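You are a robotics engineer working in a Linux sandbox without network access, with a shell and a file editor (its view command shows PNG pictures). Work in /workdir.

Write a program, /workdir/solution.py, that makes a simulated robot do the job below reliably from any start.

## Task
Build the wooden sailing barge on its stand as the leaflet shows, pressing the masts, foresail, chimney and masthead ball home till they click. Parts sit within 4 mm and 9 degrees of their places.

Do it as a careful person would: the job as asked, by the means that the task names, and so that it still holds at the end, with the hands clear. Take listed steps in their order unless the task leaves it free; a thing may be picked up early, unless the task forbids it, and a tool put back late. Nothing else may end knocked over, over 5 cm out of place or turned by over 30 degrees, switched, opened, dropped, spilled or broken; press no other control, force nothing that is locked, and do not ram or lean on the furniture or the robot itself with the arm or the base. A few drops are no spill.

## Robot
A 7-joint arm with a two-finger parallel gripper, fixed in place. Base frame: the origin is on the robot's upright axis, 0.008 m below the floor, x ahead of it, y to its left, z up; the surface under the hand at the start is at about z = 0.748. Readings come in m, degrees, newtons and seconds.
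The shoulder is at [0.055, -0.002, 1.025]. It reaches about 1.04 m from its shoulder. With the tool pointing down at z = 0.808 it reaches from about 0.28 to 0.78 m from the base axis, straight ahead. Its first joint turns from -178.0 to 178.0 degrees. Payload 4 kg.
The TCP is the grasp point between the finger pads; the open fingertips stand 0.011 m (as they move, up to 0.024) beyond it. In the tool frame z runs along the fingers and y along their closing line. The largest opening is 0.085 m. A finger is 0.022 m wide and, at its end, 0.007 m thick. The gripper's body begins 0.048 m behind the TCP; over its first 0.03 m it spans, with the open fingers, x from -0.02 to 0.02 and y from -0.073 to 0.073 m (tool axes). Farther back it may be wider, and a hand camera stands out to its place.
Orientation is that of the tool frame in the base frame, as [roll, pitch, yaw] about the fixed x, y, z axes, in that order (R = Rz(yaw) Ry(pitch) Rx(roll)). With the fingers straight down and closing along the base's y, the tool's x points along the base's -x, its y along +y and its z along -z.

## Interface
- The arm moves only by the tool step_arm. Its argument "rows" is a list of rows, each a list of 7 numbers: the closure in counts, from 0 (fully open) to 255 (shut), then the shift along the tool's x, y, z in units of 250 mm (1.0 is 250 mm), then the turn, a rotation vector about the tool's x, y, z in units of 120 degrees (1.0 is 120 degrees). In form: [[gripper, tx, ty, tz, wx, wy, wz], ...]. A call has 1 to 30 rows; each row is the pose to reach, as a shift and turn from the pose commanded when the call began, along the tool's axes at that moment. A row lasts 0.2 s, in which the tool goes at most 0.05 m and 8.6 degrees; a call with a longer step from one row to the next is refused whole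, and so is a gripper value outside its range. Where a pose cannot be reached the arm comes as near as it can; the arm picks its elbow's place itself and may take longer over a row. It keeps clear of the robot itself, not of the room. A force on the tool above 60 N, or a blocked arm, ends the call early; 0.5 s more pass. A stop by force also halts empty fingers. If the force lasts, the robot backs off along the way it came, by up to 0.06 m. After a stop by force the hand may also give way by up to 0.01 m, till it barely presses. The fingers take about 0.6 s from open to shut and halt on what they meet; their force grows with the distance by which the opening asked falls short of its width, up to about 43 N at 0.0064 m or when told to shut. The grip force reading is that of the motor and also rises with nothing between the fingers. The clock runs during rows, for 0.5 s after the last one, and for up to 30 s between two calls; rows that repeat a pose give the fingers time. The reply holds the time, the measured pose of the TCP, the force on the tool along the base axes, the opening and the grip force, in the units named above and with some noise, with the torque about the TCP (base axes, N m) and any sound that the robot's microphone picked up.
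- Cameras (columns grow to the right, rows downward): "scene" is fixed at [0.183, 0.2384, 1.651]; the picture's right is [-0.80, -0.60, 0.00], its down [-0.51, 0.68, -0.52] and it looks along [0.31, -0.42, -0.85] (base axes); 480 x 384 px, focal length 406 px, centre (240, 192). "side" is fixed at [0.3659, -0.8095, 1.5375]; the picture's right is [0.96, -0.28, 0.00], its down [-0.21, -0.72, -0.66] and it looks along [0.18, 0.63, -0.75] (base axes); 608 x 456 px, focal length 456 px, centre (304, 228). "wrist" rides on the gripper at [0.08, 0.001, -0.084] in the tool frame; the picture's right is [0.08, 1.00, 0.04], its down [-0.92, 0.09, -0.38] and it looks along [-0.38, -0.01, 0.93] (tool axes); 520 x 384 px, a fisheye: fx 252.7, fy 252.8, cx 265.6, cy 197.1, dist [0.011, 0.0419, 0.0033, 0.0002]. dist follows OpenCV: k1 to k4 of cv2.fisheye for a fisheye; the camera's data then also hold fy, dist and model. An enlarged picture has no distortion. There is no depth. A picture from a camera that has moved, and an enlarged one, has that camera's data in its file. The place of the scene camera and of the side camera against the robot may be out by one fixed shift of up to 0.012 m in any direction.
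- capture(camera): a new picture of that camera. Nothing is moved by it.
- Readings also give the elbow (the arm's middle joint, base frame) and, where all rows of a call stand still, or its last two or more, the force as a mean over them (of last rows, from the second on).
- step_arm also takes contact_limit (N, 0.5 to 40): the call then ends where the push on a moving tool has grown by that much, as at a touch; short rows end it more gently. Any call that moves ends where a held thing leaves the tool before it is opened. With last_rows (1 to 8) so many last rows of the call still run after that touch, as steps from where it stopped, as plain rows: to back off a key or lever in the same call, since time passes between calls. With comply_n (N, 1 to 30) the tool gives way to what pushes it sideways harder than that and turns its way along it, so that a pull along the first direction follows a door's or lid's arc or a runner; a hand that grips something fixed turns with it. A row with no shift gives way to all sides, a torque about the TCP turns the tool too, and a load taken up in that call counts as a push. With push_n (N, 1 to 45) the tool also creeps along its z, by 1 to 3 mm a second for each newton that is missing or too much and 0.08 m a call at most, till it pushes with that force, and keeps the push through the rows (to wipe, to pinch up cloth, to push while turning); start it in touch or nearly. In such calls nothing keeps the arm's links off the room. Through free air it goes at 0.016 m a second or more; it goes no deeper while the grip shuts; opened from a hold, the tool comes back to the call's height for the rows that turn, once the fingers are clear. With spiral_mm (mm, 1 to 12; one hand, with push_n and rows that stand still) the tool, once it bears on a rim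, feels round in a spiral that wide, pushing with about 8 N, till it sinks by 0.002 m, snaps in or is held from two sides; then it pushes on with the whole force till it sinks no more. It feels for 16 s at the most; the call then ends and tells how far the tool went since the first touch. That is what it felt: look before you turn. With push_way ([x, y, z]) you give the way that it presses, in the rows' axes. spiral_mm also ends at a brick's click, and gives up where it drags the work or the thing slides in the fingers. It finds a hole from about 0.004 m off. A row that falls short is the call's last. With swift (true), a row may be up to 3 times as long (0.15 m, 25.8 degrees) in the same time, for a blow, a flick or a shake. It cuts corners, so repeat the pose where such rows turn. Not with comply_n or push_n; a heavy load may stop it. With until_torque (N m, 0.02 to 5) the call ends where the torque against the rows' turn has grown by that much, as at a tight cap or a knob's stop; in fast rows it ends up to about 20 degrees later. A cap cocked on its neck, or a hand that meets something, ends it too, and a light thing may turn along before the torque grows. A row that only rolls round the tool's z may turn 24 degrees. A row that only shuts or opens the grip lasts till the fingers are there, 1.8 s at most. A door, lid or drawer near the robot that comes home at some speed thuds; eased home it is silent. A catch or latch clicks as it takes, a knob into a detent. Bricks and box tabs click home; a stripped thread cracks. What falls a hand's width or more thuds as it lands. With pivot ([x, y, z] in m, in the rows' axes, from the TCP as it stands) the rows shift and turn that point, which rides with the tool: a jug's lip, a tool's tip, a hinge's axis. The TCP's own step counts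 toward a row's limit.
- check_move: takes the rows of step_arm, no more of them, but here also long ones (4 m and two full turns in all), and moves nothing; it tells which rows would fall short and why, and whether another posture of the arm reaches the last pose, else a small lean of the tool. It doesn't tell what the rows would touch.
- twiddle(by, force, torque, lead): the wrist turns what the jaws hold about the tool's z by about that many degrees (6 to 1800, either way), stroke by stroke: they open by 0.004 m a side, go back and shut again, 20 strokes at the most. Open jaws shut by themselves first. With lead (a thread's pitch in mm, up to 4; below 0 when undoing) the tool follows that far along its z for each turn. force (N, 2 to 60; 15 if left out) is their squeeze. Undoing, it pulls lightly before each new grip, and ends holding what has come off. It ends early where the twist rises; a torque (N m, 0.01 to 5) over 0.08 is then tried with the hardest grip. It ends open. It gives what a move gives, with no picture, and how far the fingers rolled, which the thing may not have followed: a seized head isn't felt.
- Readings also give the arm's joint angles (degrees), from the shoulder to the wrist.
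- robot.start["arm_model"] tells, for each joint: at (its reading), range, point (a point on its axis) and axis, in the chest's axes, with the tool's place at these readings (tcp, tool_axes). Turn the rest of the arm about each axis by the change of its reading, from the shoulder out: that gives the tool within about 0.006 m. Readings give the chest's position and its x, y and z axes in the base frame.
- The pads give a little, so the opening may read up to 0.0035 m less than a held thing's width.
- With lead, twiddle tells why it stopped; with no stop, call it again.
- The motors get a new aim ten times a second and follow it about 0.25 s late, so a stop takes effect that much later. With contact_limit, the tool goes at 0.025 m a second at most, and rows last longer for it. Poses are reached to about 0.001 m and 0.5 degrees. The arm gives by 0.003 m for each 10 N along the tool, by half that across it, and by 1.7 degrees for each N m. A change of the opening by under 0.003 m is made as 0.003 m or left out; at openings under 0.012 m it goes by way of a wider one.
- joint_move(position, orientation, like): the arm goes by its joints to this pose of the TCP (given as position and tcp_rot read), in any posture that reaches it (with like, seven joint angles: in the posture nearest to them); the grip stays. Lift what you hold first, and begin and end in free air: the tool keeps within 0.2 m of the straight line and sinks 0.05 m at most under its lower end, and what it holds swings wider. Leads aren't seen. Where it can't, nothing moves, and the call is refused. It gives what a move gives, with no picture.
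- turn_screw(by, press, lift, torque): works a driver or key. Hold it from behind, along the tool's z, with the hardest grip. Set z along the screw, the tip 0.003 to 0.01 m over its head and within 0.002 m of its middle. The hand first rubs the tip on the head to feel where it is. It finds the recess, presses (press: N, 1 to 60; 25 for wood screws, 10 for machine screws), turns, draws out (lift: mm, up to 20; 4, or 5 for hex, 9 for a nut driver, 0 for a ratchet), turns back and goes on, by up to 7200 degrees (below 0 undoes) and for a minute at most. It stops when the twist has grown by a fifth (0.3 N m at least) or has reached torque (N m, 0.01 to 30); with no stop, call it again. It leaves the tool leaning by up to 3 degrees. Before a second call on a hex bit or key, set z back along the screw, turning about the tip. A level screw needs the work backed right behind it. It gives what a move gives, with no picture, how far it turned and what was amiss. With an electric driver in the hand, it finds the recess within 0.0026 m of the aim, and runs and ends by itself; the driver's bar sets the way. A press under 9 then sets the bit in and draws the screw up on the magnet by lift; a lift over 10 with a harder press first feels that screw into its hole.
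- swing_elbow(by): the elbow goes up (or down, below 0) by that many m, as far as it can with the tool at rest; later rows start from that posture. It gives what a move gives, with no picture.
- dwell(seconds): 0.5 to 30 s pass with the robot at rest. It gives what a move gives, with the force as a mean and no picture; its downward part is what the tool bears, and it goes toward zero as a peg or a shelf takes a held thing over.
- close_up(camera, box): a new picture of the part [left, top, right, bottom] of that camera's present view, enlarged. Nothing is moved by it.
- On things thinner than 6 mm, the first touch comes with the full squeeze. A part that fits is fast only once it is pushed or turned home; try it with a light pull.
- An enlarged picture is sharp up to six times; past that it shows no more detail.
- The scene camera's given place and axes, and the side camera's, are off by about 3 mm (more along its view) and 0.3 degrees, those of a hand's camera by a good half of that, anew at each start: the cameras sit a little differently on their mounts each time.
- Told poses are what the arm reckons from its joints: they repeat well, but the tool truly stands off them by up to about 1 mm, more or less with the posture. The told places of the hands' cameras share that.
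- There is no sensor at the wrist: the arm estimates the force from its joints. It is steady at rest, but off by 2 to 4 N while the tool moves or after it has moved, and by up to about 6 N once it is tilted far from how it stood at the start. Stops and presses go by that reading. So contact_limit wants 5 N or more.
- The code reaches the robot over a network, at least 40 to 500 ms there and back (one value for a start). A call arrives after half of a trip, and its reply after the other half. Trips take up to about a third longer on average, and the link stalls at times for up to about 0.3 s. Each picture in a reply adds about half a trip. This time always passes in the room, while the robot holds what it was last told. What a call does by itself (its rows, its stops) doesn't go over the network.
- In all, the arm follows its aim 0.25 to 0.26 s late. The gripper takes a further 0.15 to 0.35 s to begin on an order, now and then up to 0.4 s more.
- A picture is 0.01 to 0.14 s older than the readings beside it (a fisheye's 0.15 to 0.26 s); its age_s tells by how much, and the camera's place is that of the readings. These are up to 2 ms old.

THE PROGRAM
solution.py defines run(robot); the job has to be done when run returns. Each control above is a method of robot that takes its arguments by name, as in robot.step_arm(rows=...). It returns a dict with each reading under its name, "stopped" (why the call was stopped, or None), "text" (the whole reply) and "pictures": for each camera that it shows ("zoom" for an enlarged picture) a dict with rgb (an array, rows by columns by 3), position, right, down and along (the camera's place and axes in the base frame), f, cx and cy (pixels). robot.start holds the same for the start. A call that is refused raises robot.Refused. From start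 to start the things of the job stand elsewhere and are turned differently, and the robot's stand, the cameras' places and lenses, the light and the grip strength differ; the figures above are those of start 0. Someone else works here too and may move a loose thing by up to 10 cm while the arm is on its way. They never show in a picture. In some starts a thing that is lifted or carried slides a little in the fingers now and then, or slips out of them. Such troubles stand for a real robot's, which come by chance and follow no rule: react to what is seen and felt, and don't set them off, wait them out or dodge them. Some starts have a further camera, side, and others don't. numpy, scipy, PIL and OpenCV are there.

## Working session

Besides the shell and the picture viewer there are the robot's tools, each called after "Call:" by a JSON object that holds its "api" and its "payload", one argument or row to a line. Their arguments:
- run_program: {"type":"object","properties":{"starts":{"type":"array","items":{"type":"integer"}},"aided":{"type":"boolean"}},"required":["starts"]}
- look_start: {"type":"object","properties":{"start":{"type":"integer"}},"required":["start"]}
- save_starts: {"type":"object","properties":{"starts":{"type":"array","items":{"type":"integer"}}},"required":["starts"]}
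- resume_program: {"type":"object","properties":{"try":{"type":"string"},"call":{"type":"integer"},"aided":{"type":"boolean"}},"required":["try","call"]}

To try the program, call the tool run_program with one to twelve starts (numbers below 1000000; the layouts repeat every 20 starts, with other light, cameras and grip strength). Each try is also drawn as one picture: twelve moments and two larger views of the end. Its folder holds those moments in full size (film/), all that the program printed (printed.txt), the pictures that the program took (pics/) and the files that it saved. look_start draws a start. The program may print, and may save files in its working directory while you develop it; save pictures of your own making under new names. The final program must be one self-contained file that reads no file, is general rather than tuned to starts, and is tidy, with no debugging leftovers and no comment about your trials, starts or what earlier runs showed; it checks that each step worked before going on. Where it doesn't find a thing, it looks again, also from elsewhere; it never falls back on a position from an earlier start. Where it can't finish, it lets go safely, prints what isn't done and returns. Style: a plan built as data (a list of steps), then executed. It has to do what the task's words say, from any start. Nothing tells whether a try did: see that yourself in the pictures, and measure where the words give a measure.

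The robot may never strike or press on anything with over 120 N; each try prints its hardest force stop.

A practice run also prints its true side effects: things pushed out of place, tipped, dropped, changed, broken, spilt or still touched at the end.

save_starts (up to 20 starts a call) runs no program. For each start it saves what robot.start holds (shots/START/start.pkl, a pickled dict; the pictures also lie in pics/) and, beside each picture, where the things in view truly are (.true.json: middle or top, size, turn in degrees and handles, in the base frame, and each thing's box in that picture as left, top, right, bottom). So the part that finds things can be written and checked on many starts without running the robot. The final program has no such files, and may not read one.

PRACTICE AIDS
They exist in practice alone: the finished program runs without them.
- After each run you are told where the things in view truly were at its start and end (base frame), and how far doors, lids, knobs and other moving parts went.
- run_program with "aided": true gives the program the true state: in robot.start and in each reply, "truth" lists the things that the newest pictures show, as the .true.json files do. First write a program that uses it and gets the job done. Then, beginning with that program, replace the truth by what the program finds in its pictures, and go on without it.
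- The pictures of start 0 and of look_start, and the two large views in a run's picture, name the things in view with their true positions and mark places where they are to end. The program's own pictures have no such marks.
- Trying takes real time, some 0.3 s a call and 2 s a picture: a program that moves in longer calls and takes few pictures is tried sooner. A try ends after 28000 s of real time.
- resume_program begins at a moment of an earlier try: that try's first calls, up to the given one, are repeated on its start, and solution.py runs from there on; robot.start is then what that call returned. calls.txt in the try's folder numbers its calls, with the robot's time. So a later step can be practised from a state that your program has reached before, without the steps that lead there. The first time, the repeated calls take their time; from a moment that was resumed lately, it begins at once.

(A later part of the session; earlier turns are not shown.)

Call:
{"api": "run_program", "payload": {
  "starts": [0,2,6,8,9,10,11,13],
  "aided": true
}}

```text
start 0: the program ran to its end; ended at 1644 s after 742 calls; force stops 0; side effects: none; picture: runs/013_start0/film.png
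truly, at the start (base frame, m): rudder middle [0.477, 0.13, 0.779], turned -7.0 degrees; leeboard middle [0.535, 0.16, 0.757], turned 54.0 degrees; leeboard middle [0.484, -0.182, 0.759], turned 7.0 degrees; deck cabin middle [0.552, -0.026, 0.773], turned 142.0 degrees; long hatch cover middle [0.504, -0.254, 0.771], turned -122.0 degrees; toy barrel middle [0.552, -0.317, 0.768], turned -142.0 degrees; toy barrel middle [0.509, -0.086, 0.768], turned 4.0 degrees; toy barrel middle [0.375, -0.384, 0.76], turned 22.0 degrees; toy barrel middle [0.377, -0.184, 0.76], turned 145.0 degrees; short hatch cover middle [0.373, -0.12, 0.762], turned -72.0 degrees; lifebuoy middle [0.503, -0.543, 0.754], turned -98.0 degrees; windlass middle [0.461, -0.335, 0.763], turned -119.0 degrees; topsail middle [0.776, -0.179, 0.771], turned -123.0 degrees; stove chimney middle [0.415, 0.106, 0.756], turned 18.0 degrees; small mast middle [0.746, 0.078, 0.808], turned -89.0 degrees; main mast middle [0.755, -0.441, 0.842], turned -89.0 degrees
truly, at the end (base frame, m): rudder middle [0.704, -0.091, 0.8], turned -115.0 degrees; leeboard middle [0.602, -0.212, 0.8], turned -115.0 degrees; leeboard middle [0.677, -0.248, 0.8], turned -115.0 degrees; deck cabin middle [0.669, -0.166, 0.822], turned -115.0 degrees; long hatch cover middle [0.638, -0.23, 0.821], turned 65.0 degrees; toy barrel middle [0.633, -0.24, 0.833], turned 65.0 degrees; toy barrel middle [0.652, -0.2, 0.833], turned -12.0 degrees; toy barrel middle [0.643, -0.22, 0.833], turned -89.0 degrees; toy barrel middle [0.624, -0.261, 0.833], turned 148.0 degrees; short hatch cover middle [0.597, -0.319, 0.82], turned 65.0 degrees; lifebuoy middle [0.597, -0.318, 0.827], turned 46.0 degrees; windlass middle [0.582,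 -0.351, 0.816], turned -115.0 degrees; topsail middle [0.346, -0.285, 0.762], turned 45.0 degrees; stove chimney middle [0.669, -0.166, 0.84], turned -25.0 degrees; small mast middle [0.746, 0.078, 0.808], turned -89.0 degrees; main mast middle [0.756, -0.441, 0.842], turned -89.0 degrees
TROUBLE port leeboard it slipped out of the fingers
TROUBLE deck cabin it slipped out of the fingers
TROUBLE barrel it slipped out of the fingers
TROUBLE foresail the hull is not where it was
TROUBLE foresail it is no longer where it was
TROUBLE foresail it is no longer where it was
TROUBLE foresail it is no longer where it was
TROUBLE foresail it is no longer where it was
TROUBLE foresail there is no clear way for the arm
TROUBLE foresail there is no room to grasp it
Stopped at the foresail: there is no room to grasp it.
Not done: foresail, main mast, small mast, topsail, masthead ball.
calls 742 real 1887 cpu 230

start 2: the program ran to its end; ended at 1159 s after 532 calls; force stops 0; side effects: barge fore is still touched; picture: runs/013_start2/film.png
truly, at the start (base frame, m): rudder middle [0.4, 0.256, 0.76], turned -86.0 degrees; leeboard middle [0.44, 0.221, 0.755], turned 97.0 degrees; leeboard middle [0.438, -0.289, 0.747], turned 106.0 degrees; deck cabin middle [0.483, 0.37, 0.754], turned 156.0 degrees; long hatch cover middle [0.445, 0.057, 0.761], turned 81.0 degrees; toy barrel middle [0.354, -0.06, 0.75], turned -6.0 degrees; toy barrel middle [0.422, -0.177, 0.747], turned -102.0 degrees; toy barrel middle [0.375, -0.181, 0.75], turned 167.0 degrees; toy barrel middle [0.374, 0.015, 0.75], turned 127.0 degrees; short hatch cover middle [0.427, -0.104, 0.757], turned -137.0 degrees; lifebuoy middle [0.365, 0.106, 0.743], turned 98.0 degrees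; windlass middle [0.479, -0.355, 0.748], turned -60.0 degrees; topsail middle [0.737, 0.05, 0.76], turned -107.0 degrees; stove chimney middle [0.381, 0.191, 0.746], turned 40.0 degrees; small mast middle [0.702, 0.27, 0.797], turned -88.0 degrees; main mast middle [0.718, -0.241, 0.83], turned -88.0 degrees
truly, at the end (base frame, m): rudder middle [0.626, 0.168, 0.789], turned -87.0 degrees; leeboard middle [0.593, 0.015, 0.789], turned -87.0 degrees; leeboard middle [0.676, 0.02, 0.789], turned -87.0 degrees; deck cabin middle [0.63, 0.086, 0.811], turned 93.0 degrees; long hatch cover middle [0.634, 0.016, 0.81], turned 93.0 degrees; toy barrel middle [0.635, 0.005, 0.822], turned 97.0 degrees; toy barrel middle [0.633, 0.05, 0.822], turned -68.0 degrees; toy barrel middle [0.634, 0.027, 0.822], turned -31.0 degrees; toy barrel middle [0.636, -0.017, 0.822], turned 180.0 degrees; short hatch cover middle [0.639, -0.08, 0.809], turned -87.0 degrees; lifebuoy middle [0.639, -0.079, 0.816], turned 88.0 degrees; windlass middle [0.642, -0.116, 0.805], turned 93.0 degrees; topsail middle [0.515, 0.149, 0.76], turned 135.0 degrees; stove chimney middle [0.63, 0.086, 0.829], turned 21.0 degrees; small mast middle [0.703, 0.269, 0.797], turned -88.0 degrees; main mast middle [0.72, -0.241, 0.83], turned -88.0 degrees
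TROUBLE barrel the fingers did not close on it squarely
TROUBLE barrel it is no longer where it was
TROUBLE foresail it does not go onto its seat
TROUBLE foresail it does not go into its holder
TROUBLE foresail it does not go into its holder
TROUBLE foresail it does not go into its holder
TROUBLE foresail it does not go into its holder
TROUBLE foresail it does not go into its holder
TROUBLE foresail it does not go into its holder
TROUBLE foresail it does not go into its holder
TROUBLE foresail it does not go into its holder
Stopped at the foresail: it does not go into its holder.
Not done: foresail, main mast, small mast, topsail, masthead ball.
calls 532 real 1850 cpu 99

start 6: the program ran to its end; ended at 1002 s after 533 calls; force stops 0; side effects: none; picture: runs/013_start6/film.png
truly, at the start (base frame, m): rudder middle [0.619, 0.151, 0.768], turned 12.0 degrees; leeboard middle [0.595, 0.069, 0.76], turned 9.0 degrees; leeboard middle [0.454, -0.385, 0.756], turned -14.0 degrees; deck cabin middle [0.511, 0.059, 0.767], turned 158.0 degrees; long hatch cover middle [0.448, -0.199, 0.763], turned 156.0 degrees; toy barrel middle [0.402, -0.111, 0.754], turned 49.0 degrees; toy barrel middle [0.415, -0.047, 0.754], turned 71.0 degrees; toy barrel middle [0.494, -0.337, 0.763], turned -44.0 degrees; toy barrel middle [0.533, -0.333, 0.763], turned -102.0 degrees; short hatch cover middle [0.592, -0.384, 0.765], turned -53.0 degrees; lifebuoy middle [0.472, -0.493, 0.748], turned -10.0 degrees; windlass middle [0.565, -0.446, 0.761], turned -56.0 degrees; topsail middle [0.686, 0.083, 0.766], turned 148.0 degrees; stove chimney middle [0.456, 0.182, 0.75], turned 65.0 degrees; small mast middle [0.76, 0.124, 0.803], turned -91.0 degrees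; main mast middle [0.75, -0.401, 0.837], turned -91.0 degrees
truly, at the end (base frame, m): rudder middle [0.68, 0.025, 0.795], turned -91.0 degrees; leeboard middle [0.636, -0.129, 0.795], turned -91.0 degrees; leeboard middle [0.72, -0.13, 0.795], turned -91.0 degrees; deck cabin middle [0.678, -0.058, 0.818], turned 89.0 degrees; long hatch cover middle [0.678, -0.131, 0.816], turned -91.0 degrees; toy barrel middle [0.678, -0.142, 0.829], turned -154.0 degrees; toy barrel middle [0.678, -0.119, 0.829], turned -163.0 degrees; toy barrel middle [0.678, -0.096, 0.829], turned 20.0 degrees; toy barrel middle [0.678, -0.165, 0.829], turned -138.0 degrees; short hatch cover middle [0.677, -0.229, 0.816], turned -91.0 degrees; lifebuoy middle [0.677, -0.228, 0.822], turned 163.0 degrees; windlass middle [0.677, -0.266, 0.811], turned -91.0 degrees; topsail middle [0.341, -0.424, 0.757], turned 45.0 degrees; stove chimney middle [0.678, -0.058, 0.836], turned 13.0 degrees; small mast middle [0.76, 0.124, 0.803], turned -91.0 degrees; main mast middle [0.75, -0.402, 0.837], turned -91.0 degrees
TROUBLE foresail there is no clear way for the arm
TROUBLE foresail it is no longer where it was
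TROUBLE foresail there is no room to grasp it
TROUBLE foresail there is no room to grasp it
TROUBLE foresail there is no room to grasp it
TROUBLE foresail there is no room to grasp it
TROUBLE foresail there is no room to grasp it
Stopped at the foresail: there is no room to grasp it.
Not done: foresail, main mast, small mast, topsail, masthead ball.
calls 533 real 1250 cpu 113

start 8: the program ran to its end; ended at 1160 s after 610 calls; force stops 0; side effects: none; picture: runs/013_start8/film.png
truly, at the start (base frame, m): rudder middle [0.671, 0.081, 0.763], turned -59.0 degrees; leeboard middle [0.491, 0.096, 0.741], turned 9.0 degrees; leeboard middle [0.594, -0.503, 0.745], turned -168.0 degrees; deck cabin middle [0.695, 0.158, 0.757], turned -131.0 degrees; long hatch cover middle [0.558, -0.066, 0.756], turned 161.0 degrees; toy barrel middle [0.535, -0.22, 0.753], turned 38.0 degrees; toy barrel middle [0.48, -0.222, 0.744], turned -179.0 degrees; toy barrel middle [0.567, -0.136, 0.753], turned 107.0 degrees; toy barrel middle [0.492, -0.163, 0.741], turned -94.0 degrees; short hatch cover middle [0.42, -0.42, 0.746], turned 96.0 degrees; lifebuoy middle [0.647, -0.371, 0.746], turned 45.0 degrees; windlass middle [0.439, -0.325, 0.742], turned -54.0 degrees; topsail middle [0.755, 0.115, 0.755], turned -1.0 degrees; stove chimney middle [0.577, 0.191, 0.748], turned 60.0 degrees; small mast middle [0.837, 0.132, 0.793], turned -94.0 degrees; main mast middle [0.799, -0.402, 0.828], turned -94.0 degrees
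truly, at the end (base frame, m): rudder middle [0.751, 0.036, 0.785], turned -94.0 degrees; leeboard middle [0.698, -0.119, 0.785], turned -94.0 degrees; leeboard middle [0.784, -0.125, 0.785], turned -94.0 degrees; deck cabin middle [0.746, -0.049, 0.808], turned -93.0 degrees; long hatch cover middle [0.741, -0.122, 0.807], turned 86.0 degrees; toy barrel middle [0.742, -0.11, 0.819], turned -38.0 degrees; toy barrel middle [0.74, -0.134, 0.819], turned -123.0 degrees; toy barrel middle [0.739, -0.157, 0.819], turned -33.0 degrees; toy barrel middle [0.744, -0.087, 0.819], turned 47.0 degrees; short hatch cover middle [0.733, -0.223, 0.806], turned -94.0 degrees; lifebuoy middle [0.733, -0.223, 0.813], turned 84.0 degrees; windlass middle [0.731, -0.261, 0.802], turned 86.0 degrees; topsail middle [0.755, 0.115, 0.755], turned -1.0 degrees; stove chimney middle [0.573, 0.192, 0.748], turned 68.0 degrees; small mast middle [0.837, 0.132, 0.793], turned -94.0 degrees; main mast middle [0.799, -0.402, 0.828], turned -94.0 degrees
TROUBLE port leeboard the fingers did not close on it squarely
TROUBLE port leeboard it is no longer where it was
TROUBLE chimney the fingers met something on their way
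TROUBLE chimney the fingers met something on their way
TROUBLE chimney the fingers met something on their way
TROUBLE chimney the fingers met something on their way
TROUBLE chimney the fingers met something on their way
TROUBLE chimney the fingers met something on their way
TROUBLE chimney the fingers met something on their way
Stopped at the chimney: the fingers met something on their way.
Not done: chimney, foresail, main mast, small mast, topsail, masthead ball.
calls 610 real 1435 cpu 172

start 9: the program ran to its end; ended at 1028 s after 556 calls; force stops 0; side effects: none; picture: runs/013_start9/film.png
truly, at the start (base frame, m): rudder middle [0.599, 0.153, 0.773], turned 161.0 degrees; leeboard middle [0.619, 0.33, 0.75], turned 136.0 degrees; leeboard middle [0.538, -0.295, 0.759], turned 30.0 degrees; deck cabin middle [0.529, 0.17, 0.766], turned 143.0 degrees; long hatch cover middle [0.617, -0.084, 0.765], turned 72.0 degrees; toy barrel middle [0.466, -0.082, 0.753], turned -30.0 degrees; toy barrel middle [0.497, -0.215, 0.751], turned 81.0 degrees; toy barrel middle [0.648, -0.259, 0.762], turned -156.0 degrees; toy barrel middle [0.524, -0.052, 0.762], turned -110.0 degrees; short hatch cover middle [0.6, -0.191, 0.764], turned 19.0 degrees; lifebuoy middle [0.536, -0.157, 0.755], turned -8.0 degrees; windlass middle [0.413, 0.009, 0.751], turned 7.0 degrees; topsail middle [0.699, 0.251, 0.765], turned -140.0 degrees; stove chimney middle [0.467, 0.281, 0.749], turned 42.0 degrees; small mast middle [0.785, 0.26, 0.803], turned -87.0 degrees; main mast middle [0.812, -0.284, 0.839], turned -87.0 degrees
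truly, at the end (base frame, m): rudder middle [0.82, 0.177, 0.758], turned -69.0 degrees; leeboard middle [0.681, -0.045, 0.795], turned -111.0 degrees; leeboard middle [0.763, -0.077, 0.795], turned -111.0 degrees; deck cabin middle [0.749, 0.008, 0.818], turned 68.0 degrees; long hatch cover middle [0.723, -0.062, 0.817], turned -111.0 degrees; toy barrel middle [0.727, -0.051, 0.83], turned 82.0 degrees; toy barrel middle [0.735, -0.029, 0.83], turned 147.0 degrees; toy barrel middle [0.718, -0.073, 0.83], turned -115.0 degrees; toy barrel middle [0.709, -0.095, 0.83], turned -34.0 degrees; short hatch cover middle [0.685, -0.158, 0.816], turned -111.0 degrees; lifebuoy middle [0.686, -0.157, 0.823], turned -174.0 degrees; windlass middle [0.671, -0.193, 0.812], turned 68.0 degrees; topsail middle [0.699, 0.251, 0.765], turned -140.0 degrees; stove chimney middle [0.749, 0.008, 0.837], turned 26.0 degrees; small mast middle [0.785, 0.259, 0.803], turned -87.0 degrees; main mast middle [0.812, -0.285, 0.839], turned -87.0 degrees
TROUBLE foresail there is no clear way for the arm
TROUBLE foresail it is no longer where it was
TROUBLE foresail there is no room to grasp it
TROUBLE foresail there is no room to grasp it
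TROUBLE foresail there is no room to grasp it
TROUBLE foresail there is no room to grasp it
TROUBLE foresail there is no room to grasp it
Stopped at the foresail: there is no room to grasp it.
Not done: foresail, main mast, small mast, topsail, masthead ball.
calls 556 real 1410 cpu 127

start 10: the program ran to its end; ended at 1241 s after 642 calls; force stops 0; side effects: none; picture: runs/013_start10/film.png
truly, at the start (base frame, m): rudder middle [0.598, -0.009, 0.77], turned 60.0 degrees; leeboard middle [0.527, 0.147, 0.754], turned 176.0 degrees; leeboard middle [0.536, -0.331, 0.758], turned -174.0 degrees; deck cabin middle [0.489, 0.033, 0.761], turned 69.0 degrees; long hatch cover middle [0.483, -0.091, 0.761], turned -25.0 degrees; toy barrel middle [0.391, -0.158, 0.752], turned -75.0 degrees; toy barrel middle [0.533, -0.012, 0.76], turned -169.0 degrees; toy barrel middle [0.453, -0.335, 0.752], turned -175.0 degrees; toy barrel middle [0.503, -0.514, 0.752], turned -152.0 degrees; short hatch cover middle [0.373, -0.237, 0.754], turned -165.0 degrees; lifebuoy middle [0.489, -0.401, 0.754], turned -114.0 degrees; windlass middle [0.567, -0.232, 0.758], turned 171.0 degrees; topsail middle [0.755, 0.039, 0.763], turned -44.0 degrees; stove chimney middle [0.641, 0.211, 0.748], turned -162.0 degrees; small mast middle [0.778, 0.102, 0.798], turned -94.0 degrees; main mast middle [0.743, -0.4, 0.831], turned -94.0 degrees
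truly, at the end (base frame, m): rudder middle [0.698, 0.012, 0.79], turned -94.0 degrees; leeboard middle [0.647, -0.133, 0.791], turned -94.0 degrees; leeboard middle [0.728, -0.139, 0.791], turned -94.0 degrees; deck cabin middle [0.693, -0.068, 0.812], turned -94.0 degrees; long hatch cover middle [0.688, -0.137, 0.811], turned -94.0 degrees; toy barrel middle [0.686, -0.171, 0.823], turned 0.0 degrees; toy barrel middle [0.689, -0.127, 0.823], turned -168.0 degrees; toy barrel middle [0.687, -0.149, 0.823], turned -50.0 degrees; toy barrel middle [0.69, -0.105, 0.823], turned -95.0 degrees; short hatch cover middle [0.681, -0.231, 0.81], turned -94.0 degrees; lifebuoy middle [0.682, -0.232, 0.817], turned -19.0 degrees; windlass middle [0.679, -0.267, 0.806], turned -95.0 degrees; topsail middle [0.362, -0.388, 0.754], turned 45.0 degrees; stove chimney middle [0.693, -0.068, 0.83], turned 11.0 degrees; small mast middle [0.778, 0.102, 0.798], turned -94.0 degrees; main mast middle [0.743, -0.4, 0.831], turned -94.0 degrees
TROUBLE starboard leeboard it is no longer where it was
TROUBLE deck cabin the fingers met something on their way
TROUBLE deck cabin it is no longer where it was
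TROUBLE foresail it did not stay on its seat
TROUBLE foresail it is no longer where it was
TROUBLE foresail there is no room to grasp it
TROUBLE foresail there is no room to grasp it
TROUBLE foresail there is no room to grasp it
TROUBLE foresail there is no room to grasp it
TROUBLE foresail there is no room to grasp it
Stopped at the foresail: there is no room to grasp it.
Not done: foresail, main mast, small mast, topsail, masthead ball.
calls 642 real 1471 cpu 148

start 11: the program ran to its end; ended at 1250 s after 586 calls; force stops 0; side effects: none; picture: runs/013_start11/film.png
truly, at the start (base frame, m): rudder middle [0.6, 0.193, 0.778], turned 29.0 degrees; leeboard middle [0.484, 0.134, 0.753], turned 173.0 degrees; leeboard middle [0.586, -0.312, 0.765], turned 12.0 degrees; deck cabin middle [0.518, 0.055, 0.769], turned 51.0 degrees; long hatch cover middle [0.459, -0.068, 0.762], turned -87.0 degrees; toy barrel middle [0.646, -0.063, 0.767], turned -130.0 degrees; toy barrel middle [0.658, -0.308, 0.767], turned 26.0 degrees; toy barrel middle [0.633, -0.099, 0.767], turned 32.0 degrees; toy barrel middle [0.576, -0.178, 0.767], turned 33.0 degrees; short hatch cover middle [0.591, -0.028, 0.77], turned 60.0 degrees; lifebuoy middle [0.613, -0.206, 0.761], turned 173.0 degrees; windlass middle [0.569, -0.463, 0.757], turned -162.0 degrees; topsail middle [0.732, 0.095, 0.77], turned 3.0 degrees; stove chimney middle [0.637, 0.098, 0.763], turned -173.0 degrees; small mast middle [0.802, 0.177, 0.807], turned -84.0 degrees; main mast middle [0.853, -0.339, 0.841], turned -84.0 degrees
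truly, at the end (base frame, m): rudder middle [0.736, 0.071, 0.799], turned -84.0 degrees; leeboard middle [0.71, -0.085, 0.799], turned -84.0 degrees; leeboard middle [0.793, -0.077, 0.799], turned -84.0 degrees; deck cabin middle [0.745, -0.011, 0.821], turned 96.0 degrees; long hatch cover middle [0.752, -0.082, 0.82], turned -84.0 degrees; toy barrel middle [0.749, -0.048, 0.832], turned -44.0 degrees; toy barrel middle [0.751, -0.071, 0.832], turned -85.0 degrees; toy barrel middle [0.753, -0.093, 0.832], turned -156.0 degrees; toy barrel middle [0.756, -0.116, 0.832], turned -27.0 degrees; short hatch cover middle [0.761, -0.179, 0.819], turned -84.0 degrees; lifebuoy middle [0.761, -0.18, 0.826], turned 139.0 degrees; windlass middle [0.765, -0.216, 0.815], turned 96.0 degrees; topsail middle [0.467, -0.253, 0.761], turned 45.0 degrees; stove chimney middle [0.637, 0.095, 0.763], turned 179.0 degrees; small mast middle [0.802, 0.177, 0.807], turned -84.0 degrees; main mast middle [0.853, -0.339, 0.841], turned -84.0 degrees
TROUBLE chimney the fingers met something on their way
TROUBLE chimney the fingers met something on their way
TROUBLE chimney the fingers met something on their way
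TROUBLE chimney the fingers met something on their way
TROUBLE chimney the fingers met something on their way
TROUBLE chimney the fingers met something on their way
TROUBLE chimney the fingers met something on their way
Stopped at the chimney: the fingers met something on their way.
Not done: chimney, foresail, main mast, small mast, topsail, masthead ball.
calls 586 real 1493 cpu 126

start 13: the program ran to its end; ended at 1025 s after 585 calls; force stops 0; side effects: none; picture: runs/013_start13/film.png
truly, at the start (base frame, m): rudder middle [0.54, 0.343, 0.767], turned 161.0 degrees; leeboard middle [0.47, 0.474, 0.749], turned 30.0 degrees; leeboard middle [0.573, 0.102, 0.754], turned 4.0 degrees; deck cabin middle [0.391, 0.281, 0.752], turned -65.0 degrees; long hatch cover middle [0.449, 0.102, 0.751], turned 72.0 degrees; toy barrel middle [0.494, -0.049, 0.748], turned 80.0 degrees; toy barrel middle [0.559, 0.017, 0.756], turned 89.0 degrees; toy barrel middle [0.575, 0.225, 0.756], turned 179.0 degrees; toy barrel middle [0.586, -0.035, 0.756], turned -74.0 degrees; short hatch cover middle [0.68, -0.117, 0.759], turned 151.0 degrees; lifebuoy middle [0.571, 0.057, 0.75], turned -9.0 degrees; windlass middle [0.5, 0.259, 0.746], turned -163.0 degrees; topsail middle [0.7, 0.438, 0.759], turned -140.0 degrees; stove chimney middle [0.492, 0.362, 0.744], turned -153.0 degrees; small mast middle [0.769, 0.453, 0.795], turned -84.0 degrees; main mast middle [0.827, -0.059, 0.829], turned -84.0 degrees
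truly, at the end (base frame, m): rudder middle [0.705, 0.347, 0.787], turned -84.0 degrees; leeboard middle [0.681, 0.191, 0.788], turned -84.0 degrees; leeboard middle [0.763, 0.201, 0.788], turned -84.0 degrees; deck cabin middle [0.714, 0.266, 0.81], turned 96.0 degrees; long hatch cover middle [0.723, 0.196, 0.808], turned -84.0 degrees; toy barrel middle [0.722, 0.207, 0.821], turned 46.0 degrees; toy barrel middle [0.724, 0.185, 0.821], turned -53.0 degrees; toy barrel middle [0.719, 0.229, 0.821], turned 21.0 degrees; toy barrel middle [0.726, 0.163, 0.821], turned 141.0 degrees; short hatch cover middle [0.733, 0.099, 0.808], turned -84.0 degrees; lifebuoy middle [0.571, 0.057, 0.75], turned -9.0 degrees; windlass middle [0.737, 0.063, 0.804], turned 96.0 degrees; topsail middle [0.371, 0.39, 0.75], turned -90.0 degrees; stove chimney middle [0.492, 0.362, 0.744], turned -153.0 degrees; small mast middle [0.769, 0.453, 0.795], turned -84.0 degrees; main mast middle [0.827, -0.059, 0.829], turned -84.0 degrees
TROUBLE starboard leeboard it slipped out of the fingers
TROUBLE starboard leeboard there is no room to grasp it
Stopped at the lifebuoy: it is not to be found.
Not done: lifebuoy, chimney, foresail, main mast, small mast, topsail, masthead ball.
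calls 585 real 1256 cpu 156
```

```bash
cd /workdir && ls && wc -l src/* && ls runs | tail -12 && cat build.sh && cat dev/lg.sh
```

```text
__pycache__
build.sh
dev
pics
runs
shots
solution.py
src
start0
stats0.py
  236 src/a_geometry.py
  143 src/b_kit.py
  190 src/c_vision.py
  165 src/d_arm.py
  166 src/e_bench.py
  193 src/f_spot.py
  191 src/g_grasp.py
  113 src/h_hand.py
   56 src/i_survey.py
  405 src/j_build.py
 1858 total
012_start4
012_start5
012_start6
012_start7
013_start0
013_start10
013_start11
013_start13
013_start2
013_start6
013_start8
013_start9
#!/bin/bash
# ./build.sh dev  -> with recorder;  ./build.sh -> final
cd /workdir
if [ "$1" = dev ]; then cat src/*.py $2 dev/rec.py > solution.py; else cat src/*.py | grep -v '# DEV$' > solution.py; fi
python3 -m py_compile solution.py && wc -l solution.py
#!/bin/bash
# lg.sh run 'from-regex' nlines [nth]
awk -v p="$2" -v n="${4:-1}" '$0~p{c++} c>=n' /workdir/runs/$1/log.txt | head -${3:-40} | sed -e 's/np.float64(\([0-9.]*\))/\1/g' -e 's/; the commanded pose.*//' -e 's/the force on the tool changed by as much as was asked/touch/' -e "s/{'contact_limit': \([0-9]*\)}/cl\1/" -e 's/mean force: /mF/' -e 's/step_arm/sa/' -e 's/  */ /g' -e 's/\[ /[/g' -e 's/, /,/g'| cut -c1-260
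```

```bash
cd /workdir && cat src/a_geometry.py src/b_kit.py
```

```text
"""Builds the wooden sailing barge on its stand, in the order of the leaflet.

Every piece has a small edge model that is fitted to the hand camera's pictures.
Lengths are in millimetres and angles in degrees; poses are 4 x 4 matrices in the base frame.
"""
import contextlib
import functools
import itertools
from collections import Counter, namedtuple

import cv2
import numpy as np
from scipy.spatial import ConvexHull, cKDTree
from scipy.spatial.transform import Rotation

# ---------------------------------------------------------------- poses

X, Y, Z = np.eye(3)


def unit(v):
    v = np.asarray(v, float)
    return v / np.maximum(np.linalg.norm(v, axis=-1, keepdims=True), 1e-9)


def turn(axis, degrees):
    return cv2.Rodrigues(unit(axis) * np.radians(degrees))[0]


def turn_vector(rotation):
    return Rotation.from_matrix(rotation).as_rotvec(degrees=True)


def angle(a, b):
    return np.degrees(np.arccos(np.clip(unit(a) @ unit(b), -1, 1)))


def turn_onto(a, b):
    axis = np.cross(a, b)
    if np.linalg.norm(axis) < 1e-9:
        axis = np.cross(a, X if abs(unit(a)[0]) < 0.9 else Y)
    return turn(axis, angle(a, b))


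def pose(position=(0, 0, 0), rotation=np.eye(3)):
    T = np.zeros(np.shape(rotation)[:-2] + (4, 4))
    T[..., :3, :3], T[..., :3, 3], T[..., 3, 3] = rotation, position, 1
    return T


def inverse(T):
    return pose(-T[:3, :3].T @ T[:3, 3], T[:3, :3].T)


def apply(T, points):
    return np.asarray(points, float) @ T[:3, :3].T + T[:3, 3]


def shifted(T, shift):
    return pose(T[:3, 3] + shift, T[:3, :3])


def turned_about(T, point, rotation):
    return pose(point + rotation @ (T[:3, 3] - point), rotation @ T[:3, :3])


def apart(A, B):
    """The distance and the angle between two poses."""
    return np.linalg.norm(A[:3, 3] - B[:3, 3]), np.linalg.norm(turn_vector(A[:3, :3].T @ B[:3, :3]))


def between(A, B, share):
    first, last = Rotation.from_matrix(A[:3, :3]), Rotation.from_matrix(B[:3, :3])
    return pose(A[:3, 3] + share * (B[:3, 3] - A[:3, 3]), (first * (first.inv() * last) ** share).as_matrix())


# ---------------------------------------------------------------- shapes

Piece = namedtuple("Piece", "rings colour kind")


def oblong(x0, x1, y0, y1):
    return np.array([(x0, y0), (x1, y0), (x1, y1), (x0, y1)], float)


def square(side, x=0.0, y=0.0):
    return oblong(-side / 2, side / 2, -side / 2, side / 2) + (x, y)


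def circle(diameter, x=0.0, y=0.0, sides=20):
    a = np.arange(sides) * 2 * np.pi / sides
    return np.c_[np.cos(a), np.sin(a)] * diameter / 2 + (x, y)


def at_height(outline, z):
    return np.c_[outline, np.full(len(outline), float(z))]


def stack(colour, *levels, kind="solid"):
    """A convex solid through outlines at rising heights."""
    return Piece(np.array([at_height(outline, z) for outline, z in levels]), colour, kind)


def prism(colour, outline, z0, z1):
    return stack(colour, (outline, z0), (outline, z1))


def turned(colour, *profile):
    """A solid of revolution through pairs of diameter and height."""
    return stack(colour, *[(circle(diameter), z) for diameter, z in profile])


def plate(colour, outline, y0, y1):
    """An upright plate with a convex outline in x and z."""
    return Piece(np.array([[(x, y, z) for x, z in outline] for y in (y0, y1)], float), colour, "solid")


def peg(shape, width, tip, x, y, z0, z1, taper):
    return stack("wood", (shape(width, x, y), z0), (shape(width, x, y), z1 - taper), (shape(tip, x, y), z1))


def mouth(outline, z):
    """The rim of a hole in a level face."""
    return Piece(at_height(outline, z)[None], None, "mark")


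def porthole(diameter, x, y, z):
    return Piece(at_height(circle(diameter, x, z), y)[None][..., [0, 2, 1]], None, "mark")


def piece_faces(piece):
    """Outward normals of a piece's side faces (band, side, 3) and of its two ends."""
    rings = piece.rings
    ahead = np.roll(rings, -1, axis=1)
    sides = unit(np.cross(ahead[1:] - rings[:-1], rings[1:] - ahead[:-1]))
    end = unit(np.cross(rings[0], ahead[0]).sum(0))
    if piece.kind == "solid" and end @ (rings[-1].mean(0) - rings[0].mean(0)) < 0:
        sides, end = -sides, -end
    return sides, end


def piece_edges(piece):
    """Rows of start, end and the normals of the two faces that meet in an edge."""
    rings = piece.rings
    ahead = np.roll(rings, -1, axis=1)
    sides, end = piece_faces(piece)
    cap = np.broadcast_to(end, rings[:1].shape)
    if piece.kind == "mark":
        return np.stack([rings, ahead, cap, -cap], 2).reshape(-1, 4, 3)
    bands = np.concatenate([-cap, sides, cap] if piece.kind == "solid" else [sides[-1:], sides, sides[-1:]])
    around = np.stack([rings, ahead, bands[:-1], bands[1:]], 2)
    along = np.stack([rings[:-1], rings[1:], sides, np.roll(sides, 1, axis=1)], 2)
    return np.concatenate([around, along]).reshape(-1, 4, 3)


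def piece_skin(piece, spacing):
    """Points spread over a piece's surface, with their normals."""
    rings = piece.rings
    ahead = np.roll(rings, -1, axis=1)
    sides, end = piece_faces(piece)
    corners = [np.stack([rings[:-1], ahead[:-1], ahead[1:]], 2), np.stack([rings[:-1], ahead[1:], rings[1:]], 2)]
    normals = [sides, sides]
    for k, sign in ((0, -1), (-1, 1)) if piece.kind == "solid" else ():
        corners.append(np.stack([rings[k], ahead[k], np.broadcast_to(rings[k].mean(0), rings[k].shape)], 1)[None])
        normals.append(np.broadcast_to(sign * end, rings[:1].shape))
    corners, normals = np.concatenate(corners).reshape(-1, 3, 3), np.concatenate(normals).reshape(-1, 3)
    legs = corners[:, 1:] - corners[:, :1]
    area = np.cumsum(np.linalg.norm(np.cross(legs[:, 0], legs[:, 1]), axis=1) / 2)
    count = np.arange(int(area[-1] / spacing ** 2) + 1)
    face = np.searchsorted(area, (count + 0.5) / len(count) * area[-1])
    share = (0.5 + count[:, None] * (0.7548777, 0.5698403)) % 1
    share = np.where(share.sum(1, keepdims=True) > 1, 1 - share, share)
    return corners[face, 0] + np.einsum("nk,nkj->nj", share, legs[face]), normals[face]


def thinned(points, cell):
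    """The first of the points in each cell of a grid."""
    return points[np.unique(np.floor(points / cell) @ (1, 1e3, 1e6), return_index=True)[1]]


class Shape:
    """A rigid thing made of pieces: its edges for fitting and its skin for colours and collisions."""

    def __init__(self, pieces, scale=1.0, spacing=1.0):
        self.pieces = [p._replace(rings=p.rings * scale) for p in pieces]
        self.edges = np.concatenate([piece_edges(p) for p in self.pieces])
        start, end, first, second = self.edges.transpose(1, 0, 2)
        count = np.maximum(1, np.round(np.linalg.norm(end - start, axis=1) / spacing)).astype(int)
        self.edge_of = np.repeat(np.arange(len(count)), count)
        self.share = np.concatenate([(np.arange(n) + 0.5) / n for n in count])[:, None]
        self.dots = start[self.edge_of] + self.share * (end - start)[self.edge_of]
        self.tangents = unit(end - start)[self.edge_of]
        self.lengths = (np.linalg.norm(end - start, axis=1) / count)[self.edge_of]
        self.sharp = (first * second).sum(1) < np.cos(np.radians(35))
        bodies = [p for p in self.pieces if p.kind != "mark"]
        self.solids = [p.rings.reshape(-1, 3) for p in bodies]
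        self.walls = [np.unique(ConvexHull(p.rings.reshape(-1, 3)).equations.round(4), axis=0)
                      for p in bodies if p.kind == "solid"]
        self.corners = np.concatenate(self.solids)
        self.middle = (self.corners.min(0) + self.corners.max(0)) / 2
        self.radius = np.linalg.norm(self.corners - self.middle, axis=1).max()
        skins = [piece_skin(p, 2.0 * spacing) for p in bodies]
        skin, normals = (np.concatenate(a) for a in zip(*skins))
        colours = np.concatenate([[p.colour] * len(s[0]) for p, s in zip(bodies, skins)])
        outside = ~self.contains(skin + 0.3 * normals)
        self.skin, self.normals, self.colours = skin[outside], normals[outside], colours[outside]
        self.cloud = thinned(np.concatenate([self.corners, self.dots[self.sharp[self.edge_of]], self.skin]), 3.5)
        self.boxes = np.array([np.c_[solid.min(0), solid.max(0)] for solid in self.solids])

    def contains(self, points, margin=0.0):
        inside = np.zeros(len(points), bool)
        for walls in self.walls:
            inside |= (points @ walls[:, :3].T + walls[:, 3]).max(1) < margin
        return inside

    def hides(self, points, eye, margin=-0.15):
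        """Which of the points this shape hides from the eye; all in the shape's own frame."""
        hidden = np.zeros(len(points), bool)
        for walls in self.walls:
            here = walls[:, :3] @ points.T + walls[:, 3:] - margin
            rate = (walls[:, :3] @ eye + walls[:, 3] - margin)[:, None] - here + 1e-9
            crossing = -here / rate
            hidden |= np.where(rate < 0, crossing, 0).max(0, initial=0) < np.where(rate > 0, crossing, 1).min(0)
        return hidden

    def visible_dots(self, eye, most=400):
        """Indices of edge dots that show from the eye, evenly spread along the edges."""
        sight = unit(eye - self.edges[:, 0])
        first, second = (self.edges[:, 2] * sight).sum(1), (self.edges[:, 3] * sight).sum(1)
        outline = (first > 0) != (second > 0)
        index = np.flatnonzero((outline | (self.sharp & (np.minimum(first, second) > 0.08)))[self.edge_of])
        run = np.cumsum(self.lengths[index])
        index = index[np.unique(np.searchsorted(run, (np.arange(most) + 0.5) / most * run[-1]))]
        return index[~self.hides(self.dots[index], eye)]


# ---------------------------------------------------------------- the kit and the plan
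# The hull's frame has its origin on the deck, x towards the bow and y to port. A seated part has the
# same axes, with its origin at the foot of its hole or post. The kit's true size is measured on the hull.

WATER, TABLE = -49.6, -58.3
BOARD, RIM = (-342.5, 326.0, -199.8, 123.6), 10.4
HOLDERS = {"main mast": (303, 76.7, 21.7), "foresail": (303, -9.5, 19.7), "small mast": (-243, 76.7, 19.7)}
ROUND = 24

Grip = namedtuple("Grip", "axis box cost", defaults=[0.0])
Design = namedtuple("Design", "pieces turns lead grips")
Step = namedtuple("Step", "part host place clicks")


def hull_pieces():
    side = [(-166, 34.5), (-132.45, 44.1), (-94.2, 47.95), (78.25, 47.95), (111.75, 42.2), (137.6, 30.65),
            (157, 16.1), (169, 3)]
    deck = np.array([(x, -y) for x, y in side] + side[::-1])
    pieces = [stack("wood", (deck * (0.9, 0.8), -30), (deck, 0))]
    for x, y in ((-155.4, 0), (11.16, 38.3), (11.16, -38.3)):
        pieces.append(peg(square, 6.78, 3.27, x, y, 0, 19.2, 2.83))
    for (x, height), y in itertools.product(((-88.36, 19.24), (118.38, 17.3)), (-15.3, 15.3)):
        pieces.append(peg(circle, 5.63, 2.47, x, y, 0, height, 3.7))
    for x, outer, inner in ((-122.83, 16, 10.85), (45.63, 17.9, 12.77), (143.28, 16, 10.85)):
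        pieces += [prism("green", square(outer, x), 0, 17.3), mouth(square(inner, x), 17.3)]
    for x0, x1 in ((-58.15, 24.96), (67.21, 96.75)):
        foot, top = oblong(x0, x1, -16.66, 16.66), oblong(x0 + 1.9, x1 - 1.9, -14.75, 14.75)
        pieces.append(stack("wood", (foot, 0), (foot, 3.65), (top, 6.9)))
    return pieces


def board_pieces():
    """The board first, then the hull's stand, the masts' holders and the bare posts."""
    pieces = [prism("wood", oblong(*BOARD), TABLE, WATER), prism("wood", oblong(-118, 118, -46, 46), WATER, -40)]
    pieces += [prism("wood", square(side, x, y), WATER, WATER + 23) for x, y, side in HOLDERS.values()]
    pieces.append(prism("wood", square(7.7, -243), WATER, WATER + 30))
    for x, y, offset in ((-264.5, -96, 4), (-242, -158, 0), (293.5, -158, 0)):
        pieces += [prism("wood", square(16, x, y), WATER, WATER + 34),
                   peg(square, 6.75, 3.3, x + offset, y, WATER + 34, WATER + 52, 2.8)]
    return pieces + [mouth(oblong(*np.add(BOARD, (RIM, -RIM, RIM, -RIM))), WATER)]


def leeboard(side):
    blade = [(8.53, 14.58), (-8.94, 14.58), (-63.02, -2.51), (-66.65, -13.62), (-57.52, -26.41), (8.53, 1.91)]
    inner, joint, outer = side * np.array([-8.55, 10.45, 16.15])
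    return Design([prism("wood", oblong(-8.53, 8.53, *sorted((inner, joint))), 0, 14.87), mouth(square(7.56), 14.87),
                   mouth(square(9.2), 0), plate("wood", blade, joint, outer)], 1, 19.2,
                  [Grip(Y, (-8.5, 8.5, inner, outer, 0, 14.8)), Grip(X, (-8.53, 8.53, inner, joint, 0, 14.8), 0.2),
                   Grip(turn(Y, -20.4) @ Z, (-40, -8, joint, outer, -2.9, 18.0), 0.5)])


def mast_grips(side, z0, z1, axes=(X, Y)):
    return [Grip(axis, (-side / 2, side / 2, -side / 2, side / 2, z0, z1)) for axis in axes]


# turns: in how many turns about z a part looks alike. lead: how far it slides to its seat.
# A grip closes along its axis on two faces of its box, which is turned with a slanting axis.
KIT = {
    "port leeboard": leeboard(1),
    "starboard leeboard": leeboard(-1),
    "rudder": Design(
        [prism("white", oblong(-11.86, 8.56, -8.56, 8.56), 0, 14.9), mouth(square(7.5), 14.9), mouth(square(9.2), 0),
         plate("white", [(-12, -28.47), (-12, 14.54), (-19.08, 14.54), (-41.93, -13.89), (-41.93, -28.47)], -3.73, 3.73)],
        1, 19.2, [Grip(Y, (-11.8, 8.5, -8.56, 8.56, 0, 14.9)), Grip(X, (-41.93, -12, -3.7, 3.7, -28.4, -13.9), 0.5),
                  Grip(Z, (-11.8, 8.5, -8.5, 8.5, 0, 14.9))]),
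    "windlass": Design(
        [prism("blue", oblong(-8.52, 8.52, *span), 0, 18.82) for span in ((8.75, 21.9), (-21.9, -8.75))]
        + [plate("blue", circle(13.37, 0, 10.85), -8.75, 8.75)]
        + [mouth(circle(width, 0, y), z) for y in (-15.3, 15.3) for width, z in ((8.6, 0), (7.07, 18.82))],
        2, 17.3, [Grip(Y, (-8.5, 8.5, -21.9, 21.9, 0, 18.8)), Grip(X, (-8.52, 8.52, 8.8, 21.9, 0, 18.8), 0.3)]),
    "short hatch cover": Design(
        [prism("green", oblong(-18.9, 18.9, -20.78, 20.78), 0, 15.05), mouth(oblong(-15.5, 15.5, -17.4, 17.4), 0),
         peg(circle, 12.26, 5.57, 0, 0, 15.05, 27.87, 7.25)],
        2, 6.9, [Grip(axis, (-18.9, 18.9, -20.78, 20.78, 0, 15)) for axis in (X, Y)]),
    "long hatch cover": Design(
        [prism("green", oblong(-45.62, 45.62, -20.76, 20.76), 0, 15), mouth(oblong(-42.2, 42.2, -17.4, 17.4), 0)]
        + [peg(circle, 5.67, 2.5, 22.6 * k, 0, 15, 28.7, 3.45) for k in (-1.5, -0.5, 0.5, 1.5)],
        2, 6.9, [Grip(Y, (x - 15, x + 15, -20.76, 20.76, 0, 15)) for x in (0, 25)]),
    "deck cabin": Design(
        [prism("white", oblong(-19.07, 19.07, -24.84, 24.84), 0, 20.42), peg(circle, 5.64, 2.54, 0, 0, 20.42, 31.24, 3.64)]
        + [mouth(circle(width, 0, y), z) for y in (-15.33, 15.33) for width, z in ((8.5, 0), (6.94, 20.42))]
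        + [porthole(8.2, x, y, 10.8) for x in (-9.58, 9.58) for y in (-24.84, 24.84)],
        2, 19.2, [Grip(axis, (-19.07, 19.07, -24.84, 24.84, 0, 20.4)) for axis in (X, Y)]),
    "barrel": Design(
        [turned("wood", (15.83, 0), (18.64, 4.6), (19.13, 11.5), (18.64, 18.4), (15.83, 23.02)),
         turned("black", (17.8, 2.9), (18.73, 4.78)), turned("black", (18.73, 18.24), (17.8, 20.12)),
         mouth(circle(8.4), 0), mouth(circle(6.8), 23.02)],
        ROUND, 13.7, [Grip(Y, (-2, 2, -9.55, 9.55, 5, 18)), Grip(Z, (-7, 7, -6, 6, 0, 23.02), 0.5)]),
    "lifebuoy": Design(
        [Piece(np.array([at_height(circle(24.44 + 10.6 * np.cos(a), sides=24), 5.3 + 5.3 * np.sin(a))
                         for a in np.linspace(0, 2 * np.pi, 17)]), "striped", "ring")],
        ROUND, 12.8, [Grip(Y, (-2, 2, -17.5, 17.5, 2, 8.6))]),
    "chimney": Design(
        [prism("black", circle(13.47), 0, 22.16), prism("black", circle(16.35), 22.16, 26.04),
         mouth(circle(8.1), 0), mouth(circle(6.54), 26.04)],
        ROUND, 10.8, [Grip(Y, (-2, 2, -8.17, 8.17, 14, 26)), Grip(Z, (-7, 7, -6, 6, 0, 26.04), 0.5)]),
    "foresail": Design(
        [prism("wood", square(7.67), 0, 44),
         plate("white", [(-3.8, 33.45), (-3.8, 43.3), (-81.35, 121.6), (-74.5, 35.3)], -1.82, 1.82)],
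        1, 17.3, mast_grips(7.67, 24, 44, [Y])
        + [Grip(Y, (-42, -24, -1.82, 1.82, 44, 62), 1.5), Grip(Y, (-77, -59, -1.82, 1.82, 78, 96), 1.8)]),
    "main mast": Design(
        [prism("wood", square(9.6), 0, 124.6), prism("wood", square(15.24), 124.6, 127.5),
         prism("wood", square(7.72), 127.5, 160.9), peg(circle, 5.75, 2.6, 0, 0, 160.9, 172, 3.66),
         plate("rust", [(-4.8, 44.9), (-4.8, 121), (-84.3, 128.6), (-107.2, 42.9)], -1.84, 1.84)],
        1, 17.3, mast_grips(7.72, 130, 160) + mast_grips(9.6, 85, 115, [Y])),
    "small mast": Design(
        [prism("wood", square(7.71), 0, 100),
         plate("rust", [(-3.85, 37.9), (-3.85, 87.3), (-44.1, 102.6), (-57.5, 35.9)], -1.84, 1.84)],
        1, 17.3, mast_grips(7.71, 72, 100, [Y]) + mast_grips(7.71, 88, 100, [X])),
    "topsail": Design(
        [prism("wood", square(15.13), 0, 33), mouth(square(8.52), 33), mouth(square(10.1), 0),
         plate("ochre", [(-7.56, 33), (-81.8, 6.44), (-7.56, 1.08)], -1.82, 1.82)],
        1, 44.5, mast_grips(15.13, 8, 33, [Y]) + [Grip(X, (-7.56, 7.56, *span, 16, 24), 1.5) for span in ((4.5, 7.5), (-7.5, -4.5))]
        + [Grip(Z, (-7.5, 7.5, -7.5, 7.5, 0, 33)), Grip(Y, (-40, -22, -1.82, 1.82, 6, 22), 2.5),
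           Grip(Y, (-58, -40, -1.82, 1.82, 5, 16), 3.0)]),
    "masthead ball": Design(
        [turned("red", (13, 0), (18.2, 3.9), (18.8, 8.6), (16.6, 13.35), (13.9, 15.8), (9.9, 17.7), (4.9, 18.8)),
         mouth(circle(8), 0)],
        ROUND, 8.0, [Grip(Y, (-2, 2, -9.4, 9.4, 2, 12))]),
}

PLAN = [
    Step("port leeboard", "hull", (11.16, 38.3, 0), False),
    Step("starboard leeboard", "hull", (11.16, -38.3, 0), False),
    Step("rudder", "hull", (-155.4, 0, 0), False),
    Step("windlass", "hull", (118.38, 0, 0), False),
    Step("short hatch cover", "hull", (81.98, 0, 0), False),
    Step("long hatch cover", "hull", (-16.6, 0, 0), False),
    Step("deck cabin", "hull", (-88.36, 0, 0), False),
    Step("barrel", "long hatch cover", (-33.9, 0, 15), False),
    Step("barrel", "long hatch cover", (-11.3, 0, 15), False),
    Step("barrel", "long hatch cover", (11.3, 0, 15), False),
    Step("barrel", "long hatch cover", (33.9, 0, 15), False),
    Step("lifebuoy", "short hatch cover", (0, 0, 15.05), False),
    Step("chimney", "deck cabin", (0, 0, 20.42), True),
    Step("foresail", "hull", (143.28, 0, 0), True),
    Step("main mast", "hull", (45.63, 0, 0), True),
    Step("small mast", "hull", (-122.83, 0, 0), True),
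    Step("topsail", "main mast", (0, 0, 127.5), False),
    Step("masthead ball", "main mast", (0, 0, 164), True),
]
```

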